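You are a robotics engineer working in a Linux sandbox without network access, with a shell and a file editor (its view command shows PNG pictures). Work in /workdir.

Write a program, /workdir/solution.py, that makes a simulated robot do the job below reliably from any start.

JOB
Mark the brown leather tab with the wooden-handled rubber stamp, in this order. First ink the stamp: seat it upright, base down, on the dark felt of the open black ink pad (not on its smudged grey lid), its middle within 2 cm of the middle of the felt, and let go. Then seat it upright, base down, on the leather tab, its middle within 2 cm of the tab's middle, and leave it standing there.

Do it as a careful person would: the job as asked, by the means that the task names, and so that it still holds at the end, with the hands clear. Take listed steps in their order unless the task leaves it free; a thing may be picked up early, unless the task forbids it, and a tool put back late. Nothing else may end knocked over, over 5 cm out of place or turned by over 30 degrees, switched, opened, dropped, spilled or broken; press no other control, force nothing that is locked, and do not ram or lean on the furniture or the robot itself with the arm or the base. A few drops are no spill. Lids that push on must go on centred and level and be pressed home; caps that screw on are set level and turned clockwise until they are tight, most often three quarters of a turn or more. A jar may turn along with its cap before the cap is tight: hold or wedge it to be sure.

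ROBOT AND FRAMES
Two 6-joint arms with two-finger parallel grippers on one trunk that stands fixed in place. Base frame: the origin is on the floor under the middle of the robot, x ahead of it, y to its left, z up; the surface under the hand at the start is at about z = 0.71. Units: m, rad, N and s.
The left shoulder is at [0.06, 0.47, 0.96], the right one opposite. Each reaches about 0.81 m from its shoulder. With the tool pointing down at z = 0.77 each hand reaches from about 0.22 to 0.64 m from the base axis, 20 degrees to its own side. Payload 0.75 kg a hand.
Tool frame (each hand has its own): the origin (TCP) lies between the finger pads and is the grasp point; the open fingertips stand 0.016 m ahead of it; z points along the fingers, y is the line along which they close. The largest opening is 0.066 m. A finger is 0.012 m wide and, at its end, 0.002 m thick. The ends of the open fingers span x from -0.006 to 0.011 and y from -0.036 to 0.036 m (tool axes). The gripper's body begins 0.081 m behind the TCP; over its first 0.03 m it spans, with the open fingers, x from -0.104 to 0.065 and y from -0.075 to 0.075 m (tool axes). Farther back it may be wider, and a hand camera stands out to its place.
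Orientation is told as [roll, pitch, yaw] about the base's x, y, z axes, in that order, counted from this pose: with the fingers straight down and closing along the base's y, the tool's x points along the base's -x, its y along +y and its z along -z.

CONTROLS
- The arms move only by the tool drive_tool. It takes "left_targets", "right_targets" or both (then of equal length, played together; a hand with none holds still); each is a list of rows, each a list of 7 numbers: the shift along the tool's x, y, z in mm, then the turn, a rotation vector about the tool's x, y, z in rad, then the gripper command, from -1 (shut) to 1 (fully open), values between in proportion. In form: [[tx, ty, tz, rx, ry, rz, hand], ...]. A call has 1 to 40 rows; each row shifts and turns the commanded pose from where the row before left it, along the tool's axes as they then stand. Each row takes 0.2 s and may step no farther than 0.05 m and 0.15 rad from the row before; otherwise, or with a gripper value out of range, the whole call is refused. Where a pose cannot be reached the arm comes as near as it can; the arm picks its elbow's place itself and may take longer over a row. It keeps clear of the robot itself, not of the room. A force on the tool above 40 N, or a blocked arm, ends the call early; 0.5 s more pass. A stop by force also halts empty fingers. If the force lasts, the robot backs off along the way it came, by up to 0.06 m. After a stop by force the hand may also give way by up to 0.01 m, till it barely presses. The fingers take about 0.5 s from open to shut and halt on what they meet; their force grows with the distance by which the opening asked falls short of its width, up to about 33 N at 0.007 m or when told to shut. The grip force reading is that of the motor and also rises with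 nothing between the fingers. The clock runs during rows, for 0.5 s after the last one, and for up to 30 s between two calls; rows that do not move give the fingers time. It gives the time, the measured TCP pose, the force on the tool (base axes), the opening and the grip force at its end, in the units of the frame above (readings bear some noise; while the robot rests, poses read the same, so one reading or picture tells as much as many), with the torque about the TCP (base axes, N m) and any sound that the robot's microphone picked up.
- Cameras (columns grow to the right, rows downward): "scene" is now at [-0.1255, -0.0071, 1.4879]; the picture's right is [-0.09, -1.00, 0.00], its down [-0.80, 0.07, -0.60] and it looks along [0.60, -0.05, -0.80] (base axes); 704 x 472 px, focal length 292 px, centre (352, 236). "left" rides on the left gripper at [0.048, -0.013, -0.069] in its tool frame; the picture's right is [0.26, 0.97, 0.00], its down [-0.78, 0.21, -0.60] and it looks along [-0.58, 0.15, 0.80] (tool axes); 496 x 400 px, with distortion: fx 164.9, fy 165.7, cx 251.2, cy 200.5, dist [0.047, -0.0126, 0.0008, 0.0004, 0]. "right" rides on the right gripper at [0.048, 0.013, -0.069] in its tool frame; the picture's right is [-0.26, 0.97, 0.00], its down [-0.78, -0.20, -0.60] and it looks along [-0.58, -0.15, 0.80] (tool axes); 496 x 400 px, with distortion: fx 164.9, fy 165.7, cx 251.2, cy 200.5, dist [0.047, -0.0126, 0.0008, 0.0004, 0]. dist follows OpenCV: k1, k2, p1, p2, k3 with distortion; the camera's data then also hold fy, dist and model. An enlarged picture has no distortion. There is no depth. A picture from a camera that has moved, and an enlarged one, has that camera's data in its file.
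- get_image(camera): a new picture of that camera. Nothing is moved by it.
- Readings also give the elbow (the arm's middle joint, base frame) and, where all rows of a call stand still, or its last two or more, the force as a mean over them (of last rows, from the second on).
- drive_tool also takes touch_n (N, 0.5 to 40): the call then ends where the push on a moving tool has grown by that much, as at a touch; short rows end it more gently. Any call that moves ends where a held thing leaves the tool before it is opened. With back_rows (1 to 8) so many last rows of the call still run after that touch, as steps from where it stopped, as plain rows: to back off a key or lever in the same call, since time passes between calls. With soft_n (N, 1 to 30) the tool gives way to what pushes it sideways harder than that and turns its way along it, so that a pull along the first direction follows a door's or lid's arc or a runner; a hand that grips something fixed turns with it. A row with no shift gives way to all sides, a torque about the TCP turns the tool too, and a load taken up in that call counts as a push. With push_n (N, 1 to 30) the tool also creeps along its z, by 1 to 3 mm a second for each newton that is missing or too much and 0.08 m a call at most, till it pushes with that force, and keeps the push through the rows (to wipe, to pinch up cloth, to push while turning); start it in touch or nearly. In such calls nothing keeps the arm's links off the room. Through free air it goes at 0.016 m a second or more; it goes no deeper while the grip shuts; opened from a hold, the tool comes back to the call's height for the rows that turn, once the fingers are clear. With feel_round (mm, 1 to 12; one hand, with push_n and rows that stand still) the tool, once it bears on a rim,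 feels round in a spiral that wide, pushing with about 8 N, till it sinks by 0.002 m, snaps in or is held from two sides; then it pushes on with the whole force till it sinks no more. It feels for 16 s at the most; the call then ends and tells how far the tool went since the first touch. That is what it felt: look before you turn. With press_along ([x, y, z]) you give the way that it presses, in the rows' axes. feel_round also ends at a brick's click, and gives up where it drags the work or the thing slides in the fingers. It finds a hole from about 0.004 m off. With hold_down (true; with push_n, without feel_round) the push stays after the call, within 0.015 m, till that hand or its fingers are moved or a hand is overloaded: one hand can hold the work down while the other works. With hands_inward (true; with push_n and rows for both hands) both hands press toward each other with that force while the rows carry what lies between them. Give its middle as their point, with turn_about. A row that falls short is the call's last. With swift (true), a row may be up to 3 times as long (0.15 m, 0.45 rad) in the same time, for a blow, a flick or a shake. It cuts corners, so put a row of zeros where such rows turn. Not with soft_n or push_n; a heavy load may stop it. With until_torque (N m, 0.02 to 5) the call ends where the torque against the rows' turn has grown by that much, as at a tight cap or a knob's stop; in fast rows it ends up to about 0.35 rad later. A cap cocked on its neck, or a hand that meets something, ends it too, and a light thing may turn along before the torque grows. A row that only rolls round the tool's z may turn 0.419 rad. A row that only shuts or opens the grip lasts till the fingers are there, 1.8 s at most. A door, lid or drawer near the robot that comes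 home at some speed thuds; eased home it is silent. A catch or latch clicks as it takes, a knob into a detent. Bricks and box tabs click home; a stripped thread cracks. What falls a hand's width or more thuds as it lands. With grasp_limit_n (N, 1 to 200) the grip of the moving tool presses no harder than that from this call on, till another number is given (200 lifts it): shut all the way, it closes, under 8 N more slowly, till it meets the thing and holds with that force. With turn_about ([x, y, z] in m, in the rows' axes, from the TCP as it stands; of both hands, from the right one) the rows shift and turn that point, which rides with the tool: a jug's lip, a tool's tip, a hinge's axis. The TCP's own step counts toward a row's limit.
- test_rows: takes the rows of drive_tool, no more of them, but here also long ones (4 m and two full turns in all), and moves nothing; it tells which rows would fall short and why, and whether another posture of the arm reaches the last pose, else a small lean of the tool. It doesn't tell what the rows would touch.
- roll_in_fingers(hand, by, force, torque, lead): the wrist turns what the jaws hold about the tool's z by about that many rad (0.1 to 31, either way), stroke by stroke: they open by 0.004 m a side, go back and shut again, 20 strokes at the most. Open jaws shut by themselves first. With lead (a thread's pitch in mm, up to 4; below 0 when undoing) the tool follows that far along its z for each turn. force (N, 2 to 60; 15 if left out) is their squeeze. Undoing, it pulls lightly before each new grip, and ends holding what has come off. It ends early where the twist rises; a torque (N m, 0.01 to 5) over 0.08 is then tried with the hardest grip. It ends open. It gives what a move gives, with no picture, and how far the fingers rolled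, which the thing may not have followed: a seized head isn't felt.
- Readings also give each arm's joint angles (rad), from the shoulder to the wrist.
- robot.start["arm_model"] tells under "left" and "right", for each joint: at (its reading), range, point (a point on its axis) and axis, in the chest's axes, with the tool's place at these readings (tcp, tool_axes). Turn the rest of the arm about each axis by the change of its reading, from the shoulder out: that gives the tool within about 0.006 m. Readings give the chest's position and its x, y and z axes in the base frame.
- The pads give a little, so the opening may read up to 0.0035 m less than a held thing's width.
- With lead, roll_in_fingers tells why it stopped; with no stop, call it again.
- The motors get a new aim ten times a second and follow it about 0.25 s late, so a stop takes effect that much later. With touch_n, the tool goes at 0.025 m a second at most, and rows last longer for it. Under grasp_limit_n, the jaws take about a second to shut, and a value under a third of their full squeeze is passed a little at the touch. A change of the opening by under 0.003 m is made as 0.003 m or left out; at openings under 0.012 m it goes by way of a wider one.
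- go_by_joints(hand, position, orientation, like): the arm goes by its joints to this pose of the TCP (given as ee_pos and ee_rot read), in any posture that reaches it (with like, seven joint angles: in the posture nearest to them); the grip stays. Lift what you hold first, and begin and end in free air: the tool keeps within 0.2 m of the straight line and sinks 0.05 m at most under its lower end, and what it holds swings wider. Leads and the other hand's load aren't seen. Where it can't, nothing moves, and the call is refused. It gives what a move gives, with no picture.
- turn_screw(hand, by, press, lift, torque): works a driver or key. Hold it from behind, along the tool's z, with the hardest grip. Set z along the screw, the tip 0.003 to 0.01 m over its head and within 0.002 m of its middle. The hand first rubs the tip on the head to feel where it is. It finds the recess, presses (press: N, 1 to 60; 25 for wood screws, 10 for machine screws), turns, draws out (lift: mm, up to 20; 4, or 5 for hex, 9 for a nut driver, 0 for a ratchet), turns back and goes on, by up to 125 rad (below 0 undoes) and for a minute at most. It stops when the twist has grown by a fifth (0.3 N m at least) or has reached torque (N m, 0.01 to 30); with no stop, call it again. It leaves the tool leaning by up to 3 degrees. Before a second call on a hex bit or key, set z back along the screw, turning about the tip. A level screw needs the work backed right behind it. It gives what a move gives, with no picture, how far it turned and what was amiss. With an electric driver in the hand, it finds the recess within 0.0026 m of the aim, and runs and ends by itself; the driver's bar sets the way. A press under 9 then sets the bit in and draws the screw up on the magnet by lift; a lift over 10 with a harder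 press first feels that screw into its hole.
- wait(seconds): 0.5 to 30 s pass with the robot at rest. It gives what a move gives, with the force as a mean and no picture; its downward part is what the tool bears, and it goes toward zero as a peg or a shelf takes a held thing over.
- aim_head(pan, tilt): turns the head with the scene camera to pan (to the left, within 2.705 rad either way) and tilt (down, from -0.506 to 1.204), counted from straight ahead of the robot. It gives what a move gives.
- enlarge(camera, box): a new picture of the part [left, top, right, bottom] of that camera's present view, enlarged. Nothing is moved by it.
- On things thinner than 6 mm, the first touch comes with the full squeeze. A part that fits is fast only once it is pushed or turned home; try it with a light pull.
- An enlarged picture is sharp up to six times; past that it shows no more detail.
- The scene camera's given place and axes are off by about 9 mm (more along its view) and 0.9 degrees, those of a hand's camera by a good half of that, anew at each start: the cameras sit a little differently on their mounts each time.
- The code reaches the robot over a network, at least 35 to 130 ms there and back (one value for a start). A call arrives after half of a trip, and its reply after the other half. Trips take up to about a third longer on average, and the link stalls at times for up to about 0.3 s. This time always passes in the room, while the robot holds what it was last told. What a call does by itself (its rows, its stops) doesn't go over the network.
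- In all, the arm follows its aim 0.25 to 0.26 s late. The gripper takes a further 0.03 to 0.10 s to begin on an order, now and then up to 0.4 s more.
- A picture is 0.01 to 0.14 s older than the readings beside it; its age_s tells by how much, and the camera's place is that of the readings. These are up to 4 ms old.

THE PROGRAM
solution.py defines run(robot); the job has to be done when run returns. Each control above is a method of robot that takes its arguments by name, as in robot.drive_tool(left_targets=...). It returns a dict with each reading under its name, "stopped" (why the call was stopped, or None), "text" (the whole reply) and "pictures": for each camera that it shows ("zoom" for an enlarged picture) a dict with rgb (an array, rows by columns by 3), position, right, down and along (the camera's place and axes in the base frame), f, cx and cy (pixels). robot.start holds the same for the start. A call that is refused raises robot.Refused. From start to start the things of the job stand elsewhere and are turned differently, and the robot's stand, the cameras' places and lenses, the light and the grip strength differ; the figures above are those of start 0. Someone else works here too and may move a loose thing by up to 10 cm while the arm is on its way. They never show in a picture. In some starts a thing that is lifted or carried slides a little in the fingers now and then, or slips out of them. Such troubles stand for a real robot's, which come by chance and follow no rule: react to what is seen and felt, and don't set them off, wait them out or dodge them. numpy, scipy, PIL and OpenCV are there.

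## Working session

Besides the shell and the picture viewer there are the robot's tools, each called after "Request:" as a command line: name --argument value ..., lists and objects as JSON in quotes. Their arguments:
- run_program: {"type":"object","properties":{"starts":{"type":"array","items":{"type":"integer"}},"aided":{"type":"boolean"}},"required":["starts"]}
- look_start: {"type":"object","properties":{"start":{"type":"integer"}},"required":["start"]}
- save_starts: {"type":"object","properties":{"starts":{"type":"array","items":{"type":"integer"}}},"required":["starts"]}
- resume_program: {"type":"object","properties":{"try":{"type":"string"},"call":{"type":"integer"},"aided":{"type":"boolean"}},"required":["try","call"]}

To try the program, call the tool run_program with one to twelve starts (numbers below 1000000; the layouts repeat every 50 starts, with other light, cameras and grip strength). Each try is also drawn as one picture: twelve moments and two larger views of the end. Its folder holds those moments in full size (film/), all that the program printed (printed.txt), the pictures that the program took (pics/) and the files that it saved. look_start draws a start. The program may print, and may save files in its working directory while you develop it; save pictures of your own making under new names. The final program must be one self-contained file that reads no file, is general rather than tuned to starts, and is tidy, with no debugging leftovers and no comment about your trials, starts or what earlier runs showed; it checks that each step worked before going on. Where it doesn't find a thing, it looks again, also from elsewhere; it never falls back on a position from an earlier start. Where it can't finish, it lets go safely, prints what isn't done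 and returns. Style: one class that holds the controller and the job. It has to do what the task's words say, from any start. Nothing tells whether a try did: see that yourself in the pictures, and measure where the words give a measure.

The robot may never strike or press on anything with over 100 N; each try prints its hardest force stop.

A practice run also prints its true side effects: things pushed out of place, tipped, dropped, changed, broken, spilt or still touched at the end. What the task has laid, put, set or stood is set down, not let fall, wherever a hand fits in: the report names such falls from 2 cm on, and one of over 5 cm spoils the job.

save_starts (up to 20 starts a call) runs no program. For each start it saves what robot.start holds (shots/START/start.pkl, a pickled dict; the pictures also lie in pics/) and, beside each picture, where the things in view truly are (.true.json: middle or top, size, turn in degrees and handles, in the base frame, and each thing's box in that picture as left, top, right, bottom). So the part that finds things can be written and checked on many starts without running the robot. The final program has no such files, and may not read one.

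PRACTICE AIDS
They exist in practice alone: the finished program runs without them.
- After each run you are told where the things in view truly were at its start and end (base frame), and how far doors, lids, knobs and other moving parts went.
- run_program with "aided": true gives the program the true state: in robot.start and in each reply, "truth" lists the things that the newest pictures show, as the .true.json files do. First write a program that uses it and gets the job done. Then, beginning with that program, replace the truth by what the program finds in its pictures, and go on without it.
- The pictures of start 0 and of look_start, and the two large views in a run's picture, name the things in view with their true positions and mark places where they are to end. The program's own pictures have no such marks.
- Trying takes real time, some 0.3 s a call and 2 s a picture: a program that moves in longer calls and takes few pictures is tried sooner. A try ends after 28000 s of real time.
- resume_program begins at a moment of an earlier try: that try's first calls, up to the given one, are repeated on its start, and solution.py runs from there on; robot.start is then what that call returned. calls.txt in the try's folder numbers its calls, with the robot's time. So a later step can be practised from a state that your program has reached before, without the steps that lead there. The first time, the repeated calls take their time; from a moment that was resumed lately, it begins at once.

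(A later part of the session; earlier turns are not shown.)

```bash
cd /workdir; mkdir -p dev; cat > dev/summ.py <<'E'
import json,pickle,glob,os,numpy as np
for s in sorted(int(x) for x in os.listdir('shots')):
    d=pickle.load(open(f'shots/{s}/start.pkl','rb'))
    t=json.load(open(f'shots/{s}/pics/000_scene.true.json'))['things']
    print('==',s,'L',d['left_ee_pos'],'R',d['right_ee_pos'],d['head pan, tilt'],d['chest position'], d['pictures']['scene']['f'],d['pictures']['left']['f'])
    for x in t:
        if x['name'] in('rubber stamp','ink pad','leather tab'):
            print('   ',x['name'],x.get('centre',x.get('top')),x['size'],x['yaw'],x.get('foot_top_z'),x.get('handles',''))
    print('    others:',[(x['name'],x.get('centre',x.get('top'))) for x in t if x['name'] not in('rubber stamp','ink pad','leather tab','middle of the leather tab')])
E
python3 dev/summ.py
```

```text
== 0 L [0.3528, 0.0305, 1.0116] R [0.3443, -0.4013, 0.9284] [-0.087, 0.925] [0.0001, -0.0001, 0.9598] 292.4 164.9
    rubber stamp [0.249, 0.053, 0.749] [0.062, 0.032, 0.078] -90.0 [0.71, 0.788] [[0.249, 0.053, 0.771]]
    ink pad [0.331, -0.097, 0.724] [0.096, 0.058] 103.0 None 
    leather tab [0.3, -0.318, 0.712] [0.07, 0.03, 0.003] -166.0 [0.71, 0.713] 
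    ink pad [0.296, -0.105, 0.718] [0.11, 0.144, 0.016] 103.0 [0.71, 0.726] 
    others: [('snap tray', [0.582, 0.074, 0.734]), ('zip bag', [0.546, -0.141, 0.711]), ('zip bag', [0.587, 0.274, 0.742]), ('zip bag', [0.564, 0.31, 0.741])]
== 1 L [0.2857, 0.0461, 0.9486] R [0.3496, -0.2297, 0.9906] [-0.126, 0.981] [0.0, 0.0, 0.9601] 295.5 164.9
    rubber stamp [0.356, 0.182, 0.749] [0.062, 0.032, 0.078] -90.0 [0.71, 0.788] [[0.356, 0.182, 0.771]]
    ink pad [0.421, -0.088, 0.724] [0.096, 0.058] 152.0 None 
    leather tab [0.269, -0.265, 0.712] [0.07, 0.03, 0.003] 138.0 [0.71, 0.713] 
    ink pad [0.404, -0.12, 0.718] [0.11, 0.144, 0.016] 152.0 [0.71, 0.726] 
    others: [('snap fastener', [0.528, -0.151, 0.712]), ('snap fastener', [0.539, -0.168, 0.712]), ('zip bag', [0.546, -0.091, 0.711]), ('snap tray', [0.582, 0.123, 0.734])]
== 2 L [0.3741, 0.1863, 0.9366] R [0.3359, -0.1119, 1.0095] [0.031, 1.131] [-0.0001, -0.0001, 0.9599] 343.2 164.9
    rubber stamp [0.33, 0.252, 0.749] [0.062, 0.032, 0.078] -90.0 [0.71, 0.788] [[0.33, 0.252, 0.771]]
    ink pad [0.326, -0.029, 0.724] [0.096, 0.058] 34.0 None 
    ink pad [0.306, 0.001, 0.718] [0.11, 0.144, 0.016] 34.0 [0.71, 0.726] 
    leather tab [0.241, -0.121, 0.712] [0.07, 0.03, 0.003] -3.0 [0.71, 0.713] 
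    others: [('snap tray', [0.582, 0.173, 0.734]), ('zip bag', [0.587, 0.374, 0.742]), ('zip bag', [0.564, 0.41, 0.741]), ('zip bag', [0.546, -0.041, 0.711]), ('zip bag', [0.526, 0.473, 0.741]), ('zip bag', [0.645, 0.375, 0.741]), ('zip bag', [0.552, 0.476, 0.742]), ('bag wad', [0.604, 0.436, 0.726]), ('zip bag', [0.648, 0.417, 0.74]), ('zip bag', [0.6, 0.495, 0.74]), ('zip bag', [0.698, 0.4, 0.742])]
== 3 L [0.3509, 0.0445, 0.9827] R [0.4108, -0.2698, 0.9903] [-0.272, 0.976] [-0.0, 0.0001, 0.9599] 341.8 164.9
    rubber stamp [0.325, 0.162, 0.749] [0.062, 0.032, 0.078] -90.0 [0.71, 0.788] [[0.325, 0.162, 0.771]]
    ink pad [0.469, -0.123, 0.724] [0.096, 0.058] -59.0 None 
    leather tab [0.469, -0.28, 0.712] [0.07, 0.03, 0.003] -22.0 [0.71, 0.713] 
    ink pad [0.5, -0.104, 0.718] [0.11, 0.144, 0.016] -59.0 [0.71, 0.726] 
    others: [('zip bag', [0.646, -0.091, 0.711]), ('snap tray', [0.682, 0.123, 0.734])]
== 4 L [0.3948, 0.1382, 0.9411] R [0.3819, -0.1697, 0.9378] [0.271, 1.072] [0.0003, 0.0, 0.9601] 332.7 164.9
    rubber stamp [0.322, 0.129, 0.749] [0.062, 0.032, 0.078] -90.0 [0.71, 0.788] [[0.322, 0.129, 0.771]]
    ink pad [0.322, 0.024, 0.724] [0.096, 0.058] -163.0 None 
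    leather tab [0.32, -0.175, 0.712] [0.07, 0.03, 0.003] 62.0 [0.71, 0.713] 
    ink pad [0.333, -0.011, 0.718] [0.11, 0.144, 0.016] -163.0 [0.71, 0.726] 
    others: [('snap fastener', [0.578, -0.151, 0.712]), ('snap fastener', [0.599, -0.151, 0.712]), ('snap tray', [0.632, 0.123, 0.734]), ('zip bag', [0.596, -0.091, 0.711]), ('zip bag', [0.637, 0.324, 0.742]), ('zip bag', [0.614, 0.36, 0.741]), ('zip bag', [0.576, 0.423, 0.741]), ('zip bag', [0.602, 0.426, 0.742]), ('zip bag', [0.694, 0.325, 0.741]), ('bag wad', [0.654, 0.386, 0.726]), ('zip bag', [0.698, 0.367, 0.74])]
== 5 L [0.3832, 0.1676, 0.9605] R [0.4381, -0.199, 0.913] [-0.148, 0.771] [-0.0001, 0.0001, 0.96] 335.3 164.9
    rubber stamp [0.463, 0.221, 0.749] [0.062, 0.032, 0.078] -90.0 [0.71, 0.788] [[0.463, 0.221, 0.771]]
    ink pad [0.507, -0.029, 0.724] [0.096, 0.058] 144.0 None 
    leather tab [0.52, -0.22, 0.712] [0.07, 0.03, 0.003] -66.0 [0.71, 0.713] 
    ink pad [0.486, -0.058, 0.718] [0.11, 0.144, 0.016] 144.0 [0.71, 0.726] 
    others: [('zip bag', [0.746, -0.091, 0.711])]
== 6 L [0.4079, 0.0874, 0.9267] R [0.4078, -0.2208, 0.9296] [0.187, 1.051] [-0.0001, 0.0001, 0.9601] 353.6 164.9
    rubber stamp [0.322, 0.117, 0.749] [0.062, 0.032, 0.078] -90.0 [0.71, 0.788] [[0.322, 0.117, 0.771]]
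    ink pad [0.253, -0.12, 0.724] [0.096, 0.058] -27.0 None 
    leather tab [0.402, -0.178, 0.712] [0.07, 0.03, 0.003] -40.0 [0.71, 0.713] 
    ink pad [0.269, -0.088, 0.718] [0.11, 0.144, 0.016] -27.0 [0.71, 0.726] 
    others: [('snap tray', [0.532, 0.123, 0.734]), ('snap fastener', [0.489, -0.168, 0.712]), ('snap fastener', [0.478, -0.151, 0.712]), ('snap fastener', [0.511, -0.17, 0.712]), ('snap fastener', [0.499, -0.151, 0.712]), ('zip bag', [0.496, -0.091, 0.711]), ('snap fastener', [0.543, -0.117, 0.712]), ('snap fastener', [0.538, -0.099, 0.712]), ('shirt button', [0.603, -0.146, 0.711]), ('shirt button', [0.614, -0.139, 0.711]), ('zip bag', [0.537, 0.324, 0.742])]
== 7 L [0.4488, 0.1742, 0.9058] R [0.4015, -0.1159, 0.9394] [-0.058, 1.079] [-0.0002, 0.0002, 0.96] 292.3 164.9
    rubber stamp [0.45, 0.241, 0.749] [0.062, 0.032, 0.078] -90.0 [0.71, 0.788] [[0.45, 0.241, 0.771]]
    ink pad [0.326, -0.023, 0.724] [0.096, 0.058] -65.0 None 
    ink pad [0.359, -0.007, 0.718] [0.11, 0.144, 0.016] -65.0 [0.71, 0.726] 
    leather tab [0.522, -0.167, 0.712] [0.07, 0.03, 0.003] -15.0 [0.71, 0.713] 
    others: [('snap tray', [0.632, 0.173, 0.734]), ('snap fastener', [0.578, -0.101, 0.712]), ('snap fastener', [0.589, -0.118, 0.712]), ('snap fastener', [0.599, -0.101, 0.712]), ('zip bag', [0.596, -0.041, 0.711]), ('snap fastener', [0.611, -0.12, 0.712]), ('zip bag', [0.637, 0.374, 0.742]), ('zip bag', [0.614, 0.41, 0.741]), ('snap fastener', [0.641, -0.016, 0.712]), ('snap fastener', [0.638, -0.049, 0.712]), ('snap fastener', [0.643, -0.067, 0.712])]
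== 8 L [0.4508, 0.1956, 0.9065] R [0.3663, -0.201, 0.9755] [0.082, 0.92] [0.0001, 0.0, 0.9599] 267.4 164.9
    rubber stamp [0.513, 0.162, 0.749] [0.062, 0.032, 0.078] -90.0 [0.71, 0.788] [[0.513, 0.162, 0.771]]
    ink pad [0.33, -0.013, 0.724] [0.096, 0.058] -121.0 None 
    leather tab [0.4, -0.24, 0.712] [0.07, 0.03, 0.003] -125.0 [0.71, 0.713] 
    ink pad [0.361, -0.032, 0.718] [0.11, 0.144, 0.016] -121.0 [0.71, 0.726] 
    others: [('snap tray', [0.632, 0.173, 0.734]), ('zip bag', [0.637, 0.374, 0.742]), ('zip bag', [0.614, 0.41, 0.741]), ('zip bag', [0.596, -0.041, 0.711]), ('zip bag', [0.695, 0.375, 0.741]), ('zip bag', [0.576, 0.473, 0.741]), ('snap fastener', [0.578, -0.101, 0.712]), ('snap fastener', [0.589, -0.118, 0.712]), ('zip bag', [0.602, 0.476, 0.742]), ('snap fastener', [0.599, -0.101, 0.712]), ('bag wad', [0.654, 0.436, 0.726])]
== 9 L [0.4092, 0.0856, 0.9473] R [0.4415, -0.2777, 0.92] [-0.346, 1.093] [-0.0, 0.0001, 0.96] 301.2 164.9
    rubber stamp [0.378, 0.201, 0.749] [0.062, 0.032, 0.078] -90.0 [0.71, 0.788] [[0.378, 0.201, 0.771]]
    ink pad [0.402, -0.069, 0.724] [0.096, 0.058] -175.0 None 
    leather tab [0.296, -0.24, 0.712] [0.07, 0.03, 0.003] -61.0 [0.71, 0.713] 
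    ink pad [0.405, -0.105, 0.718] [0.11, 0.144, 0.016] -175.0 [0.71, 0.726] 
    others: [('snap fastener', [0.578, -0.201, 0.712]), ('snap fastener', [0.589, -0.218, 0.712]), ('snap fastener', [0.599, -0.201, 0.712]), ('snap fastener', [0.611, -0.22, 0.712]), ('zip bag', [0.596, -0.141, 0.711]), ('snap tray', [0.632, 0.073, 0.734]), ('zip bag', [0.637, 0.274, 0.742]), ('zip bag', [0.614, 0.31, 0.741]), ('shank button', [0.762, -0.189, 0.714]), ('shank button', [0.751, -0.156, 0.714]), ('shank button', [0.76, -0.171, 0.714])]
== 10 L [0.3902, 0.1495, 0.9437] R [0.4435, -0.2515, 0.9239] [-0.286, 0.981] [-0.0004, 0.0001, 0.9601] 303.5 164.9
    rubber stamp [0.468, 0.11, 0.749] [0.062, 0.032, 0.078] -90.0 [0.71, 0.788] [[0.468, 0.11, 0.771]]
    ink pad [0.241, 0.014, 0.724] [0.096, 0.058] -107.0 None 
    leather tab [0.439, -0.236, 0.712] [0.07, 0.03, 0.003] -28.0 [0.71, 0.713] 
    ink pad [0.276, 0.003, 0.718] [0.11, 0.144, 0.016] -107.0 [0.71, 0.726] 
    others: [('snap fastener', [0.539, -0.168, 0.712]), ('snap fastener', [0.528, -0.151, 0.712]), ('zip bag', [0.546, -0.091, 0.711]), ('snap tray', [0.582, 0.123, 0.734]), ('shirt button', [0.632, -0.161, 0.711]), ('zip bag', [0.587, 0.324, 0.742]), ('zip bag', [0.564, 0.36, 0.741]), ('shank button', [0.712, -0.139, 0.714]), ('zip bag', [0.526, 0.423, 0.741]), ('zip bag', [0.644, 0.325, 0.741]), ('zip bag', [0.552, 0.426, 0.742])]
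== 11 L [0.4004, 0.1204, 0.9255] R [0.3706, -0.1927, 0.9482] [0.045, 0.967] [0.0001, -0.0002, 0.9601] 340.7 164.9
    rubber stamp [0.543, 0.258, 0.749] [0.062, 0.032, 0.078] -90.0 [0.71, 0.788] [[0.543, 0.258, 0.771]]
    ink pad [0.458, -0.014, 0.724] [0.096, 0.058] 30.0 None 
    ink pad [0.44, 0.017, 0.718] [0.11, 0.144, 0.016] 30.0 [0.71, 0.726] 
    leather tab [0.388, -0.268, 0.712] [0.07, 0.03, 0.003] 138.0 [0.71, 0.713] 
    others: [('snap tray', [0.682, 0.123, 0.734]), ('zip bag', [0.646, -0.091, 0.711]), ('zip bag', [0.687, 0.324, 0.742]), ('zip bag', [0.664, 0.36, 0.741]), ('zip bag', [0.626, 0.423, 0.741]), ('zip bag', [0.652, 0.426, 0.742]), ('zip bag', [0.744, 0.325, 0.741])]
== 12 L [0.406, 0.0968, 0.9292] R [0.3858, -0.2281, 0.9458] [-0.374, 1.122] [-0.0001, 0.0, 0.9601] 276.9 164.9
    rubber stamp [0.318, 0.205, 0.749] [0.062, 0.032, 0.078] -90.0 [0.71, 0.788] [[0.318, 0.205, 0.771]]
    ink pad [0.356, -0.083, 0.724] [0.096, 0.058] 31.0 None 
    leather tab [0.381, -0.239, 0.712] [0.07, 0.03, 0.003] 41.0 [0.71, 0.713] 
    ink pad [0.338, -0.052, 0.718] [0.11, 0.144, 0.016] 31.0 [0.71, 0.726] 
    others: [('snap tray', [0.582, 0.073, 0.734]), ('snap fastener', [0.528, -0.201, 0.712]), ('snap fastener', [0.539, -0.218, 0.712]), ('snap fastener', [0.549, -0.201, 0.712]), ('snap fastener', [0.561, -0.22, 0.712]), ('zip bag', [0.546, -0.141, 0.711]), ('zip bag', [0.587, 0.274, 0.742]), ('snap fastener', [0.588, -0.149, 0.712]), ('zip bag', [0.564, 0.31, 0.741]), ('snap fastener', [0.598, -0.134, 0.712]), ('snap fastener', [0.591, -0.116, 0.712])]
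== 13 L [0.3523, 0.0313, 0.9596] R [0.4891, -0.3239, 0.9458] [0.091, 0.845] [-0.0002, 0.0, 0.9599] 363.1 164.9
    rubber stamp [0.499, 0.135, 0.749] [0.062, 0.032, 0.078] -90.0 [0.71, 0.788] [[0.499, 0.135, 0.771]]
    ink pad [0.445, -0.153, 0.724] [0.096, 0.058] -151.0 None 
    leather tab [0.389, -0.362, 0.712] [0.07, 0.03, 0.003] -71.0 [0.71, 0.713] 
    ink pad [0.463, -0.184, 0.718] [0.11, 0.144, 0.016] -151.0 [0.71, 0.726] 
    others: [('snap fastener', [0.578, -0.201, 0.712]), ('zip bag', [0.596, -0.141, 0.711]), ('snap tray', [0.632, 0.073, 0.734]), ('shank button', [0.77, -0.146, 0.714]), ('shank button', [0.793, -0.159, 0.714]), ('shank button', [0.789, -0.141, 0.714]), ('shank button', [0.81, -0.167, 0.714]), ('shank button', [0.785, -0.119, 0.714]), ('zip bag', [0.637, 0.274, 0.742]), ('zip bag', [0.614, 0.31, 0.741]), ('shank button', [0.811, -0.145, 0.714])]
== 14 L [0.401, 0.1167, 0.9063] R [0.4359, -0.2234, 0.9175] [0.094, 0.894] [-0.0001, 0.0001, 0.96] 272.8 164.9
    rubber stamp [0.4, 0.136, 0.749] [0.062, 0.032, 0.078] -90.0 [0.71, 0.788] [[0.4, 0.136, 0.771]]
    ink pad [0.24, -0.01, 0.724] [0.096, 0.058] -99.0 None 
    leather tab [0.406, -0.18, 0.712] [0.07, 0.03, 0.003] -107.0 [0.71, 0.713] 
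    ink pad [0.276, -0.016, 0.718] [0.11, 0.144, 0.016] -99.0 [0.71, 0.726] 
    others: [('snap fastener', [0.528, -0.151, 0.712]), ('snap fastener', [0.539, -0.168, 0.712]), ('snap fastener', [0.549, -0.151, 0.712]), ('snap fastener', [0.561, -0.17, 0.712]), ('snap tray', [0.582, 0.123, 0.734]), ('zip bag', [0.546, -0.091, 0.711]), ('shirt button', [0.619, -0.137, 0.711]), ('zip bag', [0.587, 0.324, 0.742]), ('shirt button', [0.651, -0.109, 0.711]), ('zip bag', [0.564, 0.36, 0.741]), ('shank button', [0.712, -0.139, 0.714])]
== 15 L [0.3906, 0.1483, 0.9404] R [0.4199, -0.3021, 0.9481] [0.293, 0.778] [0.0001, 0.0, 0.9598] 283.0 164.9
    rubber stamp [0.368, 0.136, 0.749] [0.062, 0.032, 0.078] -90.0 [0.71, 0.788] [[0.368, 0.136, 0.771]]
    ink pad [0.416, -0.06, 0.724] [0.096, 0.058] 168.0 None 
    leather tab [0.45, -0.246, 0.712] [0.07, 0.03, 0.003] 106.0 [0.71, 0.713] 
    ink pad [0.408, -0.095, 0.718] [0.11, 0.144, 0.016] 168.0 [0.71, 0.726] 
    others: [('snap fastener', [0.628, -0.251, 0.712]), ('snap fastener', [0.639, -0.267, 0.712]), ('zip bag', [0.646, -0.191, 0.711]), ('zip bag', [0.664, 0.26, 0.741]), ('zip bag', [0.626, 0.323, 0.741]), ('zip bag', [0.687, 0.224, 0.742]), ('zip bag', [0.652, 0.326, 0.742]), ('snap tray', [0.682, 0.024, 0.734]), ('bag wad', [0.704, 0.286, 0.726]), ('zip bag', [0.665, 0.375, 0.742]), ('zip bag', [0.744, 0.225, 0.741])]
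== 16 L [0.3958, 0.1346, 0.9529] R [0.3306, -0.1264, 0.9962] [-0.131, 0.949] [-0.0, 0.0001, 0.9601] 264.5 164.9
    rubber stamp [0.381, 0.28, 0.749] [0.062, 0.032, 0.078] -90.0 [0.71, 0.788] [[0.381, 0.28, 0.771]]
    ink pad [0.519, -0.026, 0.724] [0.096, 0.058] -147.0 None 
    leather tab [0.398, -0.231, 0.712] [0.07, 0.03, 0.003] -88.0 [0.71, 0.713] 
    ink pad [0.539, -0.056, 0.718] [0.11, 0.144, 0.016] -147.0 [0.71, 0.726] 
    others: [('snap tray', [0.732, 0.173, 0.734]), ('zip bag', [0.696, -0.041, 0.711])]
== 17 L [0.4348, 0.2653, 0.9117] R [0.2869, -0.0371, 0.9245] [0.293, 1.009] [-0.0001, -0.0001, 0.9598] 346.5 164.9
    rubber stamp [0.405, 0.248, 0.749] [0.062, 0.032, 0.078] -90.0 [0.71, 0.788] [[0.405, 0.248, 0.771]]
    ink pad [0.307, 0.099, 0.724] [0.096, 0.058] 126.0 None 
    ink pad [0.278, 0.078, 0.718] [0.11, 0.144, 0.016] 126.0 [0.71, 0.726] 
    leather tab [0.429, -0.099, 0.712] [0.07, 0.03, 0.003] 97.0 [0.71, 0.713] 
    others: [('zip bag', [0.587, 0.374, 0.742]), ('snap tray', [0.582, 0.174, 0.734]), ('zip bag', [0.564, 0.41, 0.741]), ('zip bag', [0.526, 0.473, 0.741]), ('zip bag', [0.644, 0.375, 0.741]), ('zip bag', [0.552, 0.476, 0.742]), ('bag wad', [0.604, 0.436, 0.726]), ('zip bag', [0.648, 0.418, 0.74]), ('snap fastener', [0.528, -0.101, 0.712]), ('zip bag', [0.6, 0.495, 0.74]), ('zip bag', [0.565, 0.525, 0.742])]
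== 18 L [0.3906, 0.1485, 0.918] R [0.3314, -0.125, 0.9891] [-0.194, 0.85] [0.0001, 0.0001, 0.96] 310.7 164.9
    rubber stamp [0.286, 0.231, 0.749] [0.062, 0.032, 0.078] -45.0 [0.71, 0.788] [[0.286, 0.231, 0.771]]
    ink pad [0.54, -0.017, 0.724] [0.096, 0.058] 104.0 None 
    ink pad [0.505, -0.025, 0.718] [0.11, 0.144, 0.016] 104.0 [0.71, 0.726] 
    leather tab [0.495, -0.195, 0.712] [0.07, 0.03, 0.003] -38.0 [0.71, 0.713] 
    others: [('snap tray', [0.466, 0.287, 0.734]), ('zip bag', [0.592, 0.11, 0.711]), ('snap fastener', [0.606, 0.159, 0.712]), ('snap fastener', [0.624, 0.151, 0.712]), ('snap fastener', [0.627, 0.134, 0.712]), ('snap fastener', [0.622, 0.055, 0.712]), ('snap fastener', [0.636, 0.069, 0.712]), ('zip bag', [0.327, 0.432, 0.742]), ('zip bag', [0.286, 0.441, 0.741]), ('zip bag', [0.367, 0.473, 0.741]), ('shank button', [0.718, 0.229, 0.714])]
== 19 L [0.3272, 0.1342, 0.9867] R [0.3741, -0.1859, 0.9408] [0.358, 0.937] [0.0001, 0.0001, 0.96] 307.0 164.9
    rubber stamp [0.302, 0.272, 0.749] [0.062, 0.032, 0.078] -90.0 [0.71, 0.788] [[0.302, 0.272, 0.771]]
    ink pad [0.392, 0.018, 0.724] [0.096, 0.058] -110.0 None 
    leather tab [0.44, -0.254, 0.712] [0.07, 0.03, 0.003] 72.0 [0.71, 0.713] 
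    ink pad [0.426, 0.006, 0.718] [0.11, 0.144, 0.016] -110.0 [0.71, 0.726] 
    others: [('snap fastener', [0.578, -0.101, 0.712]), ('snap fastener', [0.589, -0.118, 0.712]), ('snap fastener', [0.599, -0.101, 0.712]), ('snap fastener', [0.611, -0.12, 0.712]), ('zip bag', [0.596, -0.041, 0.711]), ('snap fastener', [0.643, -0.067, 0.712]), ('snap fastener', [0.638, -0.049, 0.712]), ('snap fastener', [0.648, -0.034, 0.712]), ('snap tray', [0.632, 0.173, 0.734])]
== 20 L [0.402, 0.1882, 0.9577] R [0.3971, -0.129, 0.934] [-0.281, 1.063] [-0.0001, -0.0001, 0.9601] 294.3 164.9
    rubber stamp [0.246, 0.176, 0.749] [0.062, 0.032, 0.078] -90.0 [0.71, 0.788] [[0.246, 0.176, 0.771]]
    ink pad [0.376, 0.01, 0.724] [0.096, 0.058] -75.0 None 
    leather tab [0.286, -0.16, 0.712] [0.07, 0.03, 0.003] 84.0 [0.71, 0.713] 
    ink pad [0.411, 0.019, 0.718] [0.11, 0.144, 0.016] -75.0 [0.71, 0.726] 
    others: [('snap fastener', [0.528, -0.151, 0.712]), ('snap fastener', [0.539, -0.168, 0.712]), ('snap fastener', [0.549, -0.151, 0.712]), ('zip bag', [0.546, -0.091, 0.711]), ('snap fastener', [0.561, -0.17, 0.712]), ('snap fastener', [0.588, -0.099, 0.712]), ('snap tray', [0.582, 0.123, 0.734]), ('snap fastener', [0.593, -0.117, 0.712]), ('snap fastener', [0.591, -0.066, 0.712]), ('snap fastener', [0.598, -0.084, 0.712]), ('zip bag', [0.587, 0.324, 0.742])]
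== 21 L [0.41, 0.0791, 0.9386] R [0.441, -0.2655, 0.9658] [-0.326, 1.201] [-0.0001, 0.0001, 0.9598] 289.7 164.9
    rubber stamp [0.324, 0.091, 0.749] [0.062, 0.032, 0.078] -90.0 [0.71, 0.788] [[0.324, 0.091, 0.771]]
    ink pad [0.305, -0.033, 0.724] [0.096, 0.058] -139.0 None 
    ink pad [0.329, -0.06, 0.718] [0.11, 0.144, 0.016] -139.0 [0.71, 0.726] 
    leather tab [0.287, -0.257, 0.712] [0.07, 0.03, 0.003] 69.0 [0.71, 0.713] 
    others: [('snap tray', [0.532, 0.074, 0.734]), ('snap fastener', [0.489, -0.217, 0.712]), ('snap fastener', [0.478, -0.201, 0.712]), ('snap fastener', [0.511, -0.22, 0.712]), ('snap fastener', [0.499, -0.2, 0.712]), ('zip bag', [0.496, -0.141, 0.711]), ('snap fastener', [0.543, -0.166, 0.712]), ('shirt button', [0.569, -0.187, 0.711]), ('snap fastener', [0.538, -0.149, 0.712]), ('zip bag', [0.537, 0.274, 0.742]), ('zip bag', [0.514, 0.31, 0.741])]
== 22 L [0.3467, 0.0726, 1.011] R [0.4119, -0.2767, 0.9751] [-0.171, 0.956] [-0.0001, -0.0002, 0.96] 292.2 164.9
    rubber stamp [0.329, 0.047, 0.749] [0.062, 0.032, 0.078] -90.0 [0.71, 0.788] [[0.329, 0.047, 0.771]]
    ink pad [0.427, -0.01, 0.724] [0.096, 0.058] -172.0 None 
    leather tab [0.288, -0.33, 0.712] [0.07, 0.03, 0.003] -36.0 [0.71, 0.713] 
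    ink pad [0.432, -0.046, 0.718] [0.11, 0.144, 0.016] -172.0 [0.71, 0.726] 
    others: [('snap fastener', [0.528, -0.201, 0.712]), ('snap fastener', [0.539, -0.218, 0.712]), ('snap fastener', [0.549, -0.201, 0.712]), ('snap fastener', [0.561, -0.22, 0.712]), ('zip bag', [0.546, -0.141, 0.711]), ('snap tray', [0.582, 0.073, 0.734]), ('shank button', [0.71, -0.171, 0.714]), ('zip bag', [0.587, 0.274, 0.742]), ('zip bag', [0.564, 0.31, 0.741]), ('shank button', [0.72, -0.146, 0.714]), ('shank button', [0.743, -0.159, 0.714])]
== 23 L [0.4301, 0.3042, 0.9978] R [0.4053, -0.0998, 0.9037] [0.112, 0.885] [-0.0002, -0.0002, 0.96] 296.5 164.9
    rubber stamp [0.46, 0.316, 0.749] [0.062, 0.032, 0.078] -90.0 [0.71, 0.788] [[0.46, 0.316, 0.771]]
    ink pad [0.309, -0.109, 0.724] [0.096, 0.058] -8.0 None 
    ink pad [0.314, -0.073, 0.718] [0.11, 0.144, 0.016] -8.0 [0.71, 0.726] 
    leather tab [0.451, -0.021, 0.712] [0.07, 0.03, 0.003] 107.0 [0.71, 0.713] 
    others: [('snap fastener', [0.578, -0.101, 0.712]), ('snap fastener', [0.589, -0.118, 0.712]), ('snap fastener', [0.599, -0.101, 0.712]), ('zip bag', [0.596, -0.041, 0.711]), ('snap fastener', [0.611, -0.12, 0.712]), ('snap fastener', [0.638, -0.049, 0.712]), ('snap fastener', [0.643, -0.067, 0.712]), ('snap fastener', [0.641, -0.016, 0.712]), ('snap fastener', [0.648, -0.034, 0.712]), ('zip bag', [0.614, 0.41, 0.741]), ('zip bag', [0.637, 0.374, 0.742])]
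== 24 L [0.4035, 0.1081, 0.9181] R [0.3608, -0.212, 0.9905] [0.019, 1.018] [0.0, -0.0, 0.9602] 266.6 164.9
    rubber stamp [0.323, 0.064, 0.749] [0.062, 0.032, 0.078] -90.0 [0.71, 0.788] [[0.323, 0.064, 0.771]]
    ink pad [0.377, -0.06, 0.724] [0.096, 0.058] 81.0 None 
    ink pad [0.341, -0.054, 0.718] [0.11, 0.144, 0.016] 81.0 [0.71, 0.726] 
    leather tab [0.52, -0.178, 0.712] [0.07, 0.03, 0.003] -127.0 [0.71, 0.713] 
    others: [('snap tray', [0.632, 0.073, 0.734]), ('zip bag', [0.637, 0.274, 0.742]), ('zip bag', [0.614, 0.31, 0.741]), ('zip bag', [0.576, 0.373, 0.741]), ('zip bag', [0.602, 0.376, 0.742]), ('zip bag', [0.596, -0.141, 0.711]), ('zip bag', [0.694, 0.275, 0.741]), ('bag wad', [0.654, 0.336, 0.726]), ('zip bag', [0.698, 0.317, 0.74]), ('zip bag', [0.65, 0.395, 0.74]), ('zip bag', [0.615, 0.425, 0.742])]
== 25 L [0.3827, 0.1678, 0.9438] R [0.4332, -0.2098, 0.9192] [-0.126, 1.168] [-0.0001, -0.0001, 0.96] 278.6 164.9
    rubber stamp [0.486, 0.239, 0.749] [0.062, 0.032, 0.078] -90.0 [0.71, 0.788] [[0.486, 0.239, 0.771]]
    ink pad [0.386, -0.004, 0.724] [0.096, 0.058] 127.0 None 
    leather tab [0.35, -0.187, 0.712] [0.07, 0.03, 0.003] 27.0 [0.71, 0.713] 
    ink pad [0.357, -0.026, 0.718] [0.11, 0.144, 0.016] 127.0 [0.71, 0.726] 
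    others: [('snap fastener', [0.578, -0.151, 0.712]), ('snap fastener', [0.589, -0.168, 0.712]), ('snap fastener', [0.599, -0.151, 0.712]), ('snap fastener', [0.611, -0.17, 0.712]), ('zip bag', [0.596, -0.091, 0.711]), ('snap tray', [0.632, 0.123, 0.734]), ('zip bag', [0.614, 0.36, 0.741]), ('zip bag', [0.637, 0.324, 0.742]), ('zip bag', [0.576, 0.423, 0.741]), ('zip bag', [0.602, 0.426, 0.742]), ('shank button', [0.762, -0.139, 0.714])]
== 26 L [0.3286, 0.1316, 0.9922] R [0.3878, -0.1559, 0.9436] [0.197, 1.028] [0.0, 0.0001, 0.9601] 308.3 164.9
    rubber stamp [0.233, 0.224, 0.749] [0.062, 0.032, 0.078] -90.0 [0.71, 0.788] [[0.233, 0.224, 0.771]]
    ink pad [0.361, 0.032, 0.724] [0.096, 0.058] 109.0 None 
    leather tab [0.28, -0.223, 0.712] [0.07, 0.03, 0.003] -156.0 [0.71, 0.713] 
    ink pad [0.327, 0.02, 0.718] [0.11, 0.144, 0.016] 109.0 [0.71, 0.726] 
    others: [('snap fastener', [0.528, -0.151, 0.712]), ('snap fastener', [0.539, -0.168, 0.712]), ('snap fastener', [0.549, -0.151, 0.712]), ('zip bag', [0.546, -0.091, 0.711]), ('snap fastener', [0.561, -0.17, 0.712]), ('snap fastener', [0.588, -0.099, 0.712]), ('snap fastener', [0.593, -0.117, 0.712]), ('snap fastener', [0.598, -0.084, 0.712]), ('snap fastener', [0.591, -0.066, 0.712]), ('snap tray', [0.582, 0.123, 0.734]), ('shirt button', [0.659, -0.058, 0.711])]
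== 27 L [0.4018, 0.2291, 0.9939] R [0.3984, -0.1246, 0.9467] [0.155, 0.908] [-0.0001, -0.0, 0.9601] 297.1 164.9
    rubber stamp [0.343, 0.228, 0.749] [0.062, 0.032, 0.078] -90.0 [0.71, 0.788] [[0.343, 0.228, 0.771]]
    ink pad [0.31, 0.024, 0.724] [0.096, 0.058] 83.0 None 
    leather tab [0.364, -0.176, 0.712] [0.07, 0.03, 0.003] 149.0 [0.71, 0.713] 
    ink pad [0.274, 0.029, 0.718] [0.11, 0.144, 0.016] 83.0 [0.71, 0.726] 
    others: [('snap fastener', [0.478, -0.101, 0.712]), ('snap fastener', [0.489, -0.117, 0.712]), ('snap fastener', [0.499, -0.1, 0.712]), ('snap fastener', [0.511, -0.12, 0.712]), ('zip bag', [0.496, -0.041, 0.711]), ('snap fastener', [0.543, -0.066, 0.712]), ('snap fastener', [0.538, -0.049, 0.712]), ('snap fastener', [0.548, -0.034, 0.712]), ('shirt button', [0.569, -0.087, 0.711]), ('snap fastener', [0.541, -0.016, 0.712]), ('shirt button', [0.582, -0.111, 0.711])]
== 28 L [0.4231, 0.2793, 0.9438] R [0.3834, -0.1658, 0.9699] [-0.023, 0.785] [0.0001, 0.0001, 0.9599] 294.7 164.9
    rubber stamp [0.299, 0.205, 0.749] [0.062, 0.032, 0.078] -90.0 [0.71, 0.788] [[0.299, 0.205, 0.771]]
    ink pad [0.485, 0.078, 0.724] [0.096, 0.058] 74.0 None 
    leather tab [0.395, -0.175, 0.712] [0.07, 0.03, 0.003] -165.0 [0.71, 0.713] 
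    ink pad [0.45, 0.088, 0.718] [0.11, 0.144, 0.016] 74.0 [0.71, 0.726] 
    others: [('zip bag', [0.614, 0.36, 0.741]), ('zip bag', [0.576, 0.423, 0.741]), ('zip bag', [0.637, 0.324, 0.742]), ('zip bag', [0.602, 0.426, 0.742]), ('snap fastener', [0.578, -0.151, 0.712]), ('snap fastener', [0.599, -0.151, 0.712]), ('bag wad', [0.654, 0.386, 0.726]), ('snap tray', [0.632, 0.123, 0.734]), ('zip bag', [0.596, -0.091, 0.711]), ('zip bag', [0.694, 0.325, 0.741]), ('zip bag', [0.615, 0.475, 0.742])]
== 29 L [0.3896, 0.2445, 0.9644] R [0.3941, -0.1387, 0.9557] [-0.319, 1.201] [-0.0, -0.0001, 0.96] 288.2 164.9
    rubber stamp [0.236, 0.205, 0.749] [0.062, 0.032, 0.078] -90.0 [0.71, 0.788] [[0.236, 0.205, 0.771]]
    ink pad [0.246, -0.076, 0.724] [0.096, 0.058] -65.0 None 
    leather tab [0.405, -0.062, 0.712] [0.07, 0.03, 0.003] 172.0 [0.71, 0.713] 
    ink pad [0.279, -0.061, 0.718] [0.11, 0.144, 0.016] -65.0 [0.71, 0.726] 
    others: [('snap fastener', [0.528, -0.101, 0.712]), ('snap fastener', [0.539, -0.118, 0.712]), ('snap fastener', [0.549, -0.101, 0.712]), ('snap fastener', [0.561, -0.12, 0.712]), ('zip bag', [0.546, -0.041, 0.711]), ('snap tray', [0.582, 0.173, 0.734]), ('snap fastener', [0.593, -0.067, 0.712]), ('snap fastener', [0.588, -0.049, 0.712]), ('zip bag', [0.587, 0.374, 0.742]), ('zip bag', [0.564, 0.41, 0.741]), ('snap fastener', [0.598, -0.034, 0.712])]
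```

```bash
cd /workdir; cat > dev/mont.py <<'E'
import pickle,sys,numpy as np,cv2
def mont(ims,cols):
    h=max(i.shape[0] for i in ims);w=max(i.shape[1] for i in ims)
    rows=(len(ims)+cols-1)//cols
    o=np.zeros((rows*h,cols*w,3),np.uint8)
    for k,i in enumerate(ims):
        o[k//cols*h:k//cols*h+i.shape[0],k%cols*w:k%cols*w+i.shape[1]]=i
    return o
if __name__=='__main__':
    cam=sys.argv[1]; ss=[int(x) for x in sys.argv[3:]]
    ims=[]
    for s in ss:
        d=pickle.load(open(f'shots/{s}/start.pkl','rb'))
        im=d['pictures'][cam]['rgb'][:,:,::-1].copy()
        cv2.putText(im,str(s),(5,25),0,0.8,(0,255,255),2)
        ims.append(im)
    cv2.imwrite(sys.argv[2],mont(ims,3 if cam=='scene' else 4))
E
python3 dev/mont.py scene dev/m1.png 1 2 3 4 5 6 7 8 18; python3 dev/mont.py left dev/m2.png 1 2 3 4 5 6 7 8 9 10 11 18
```

```text
(no output)
```

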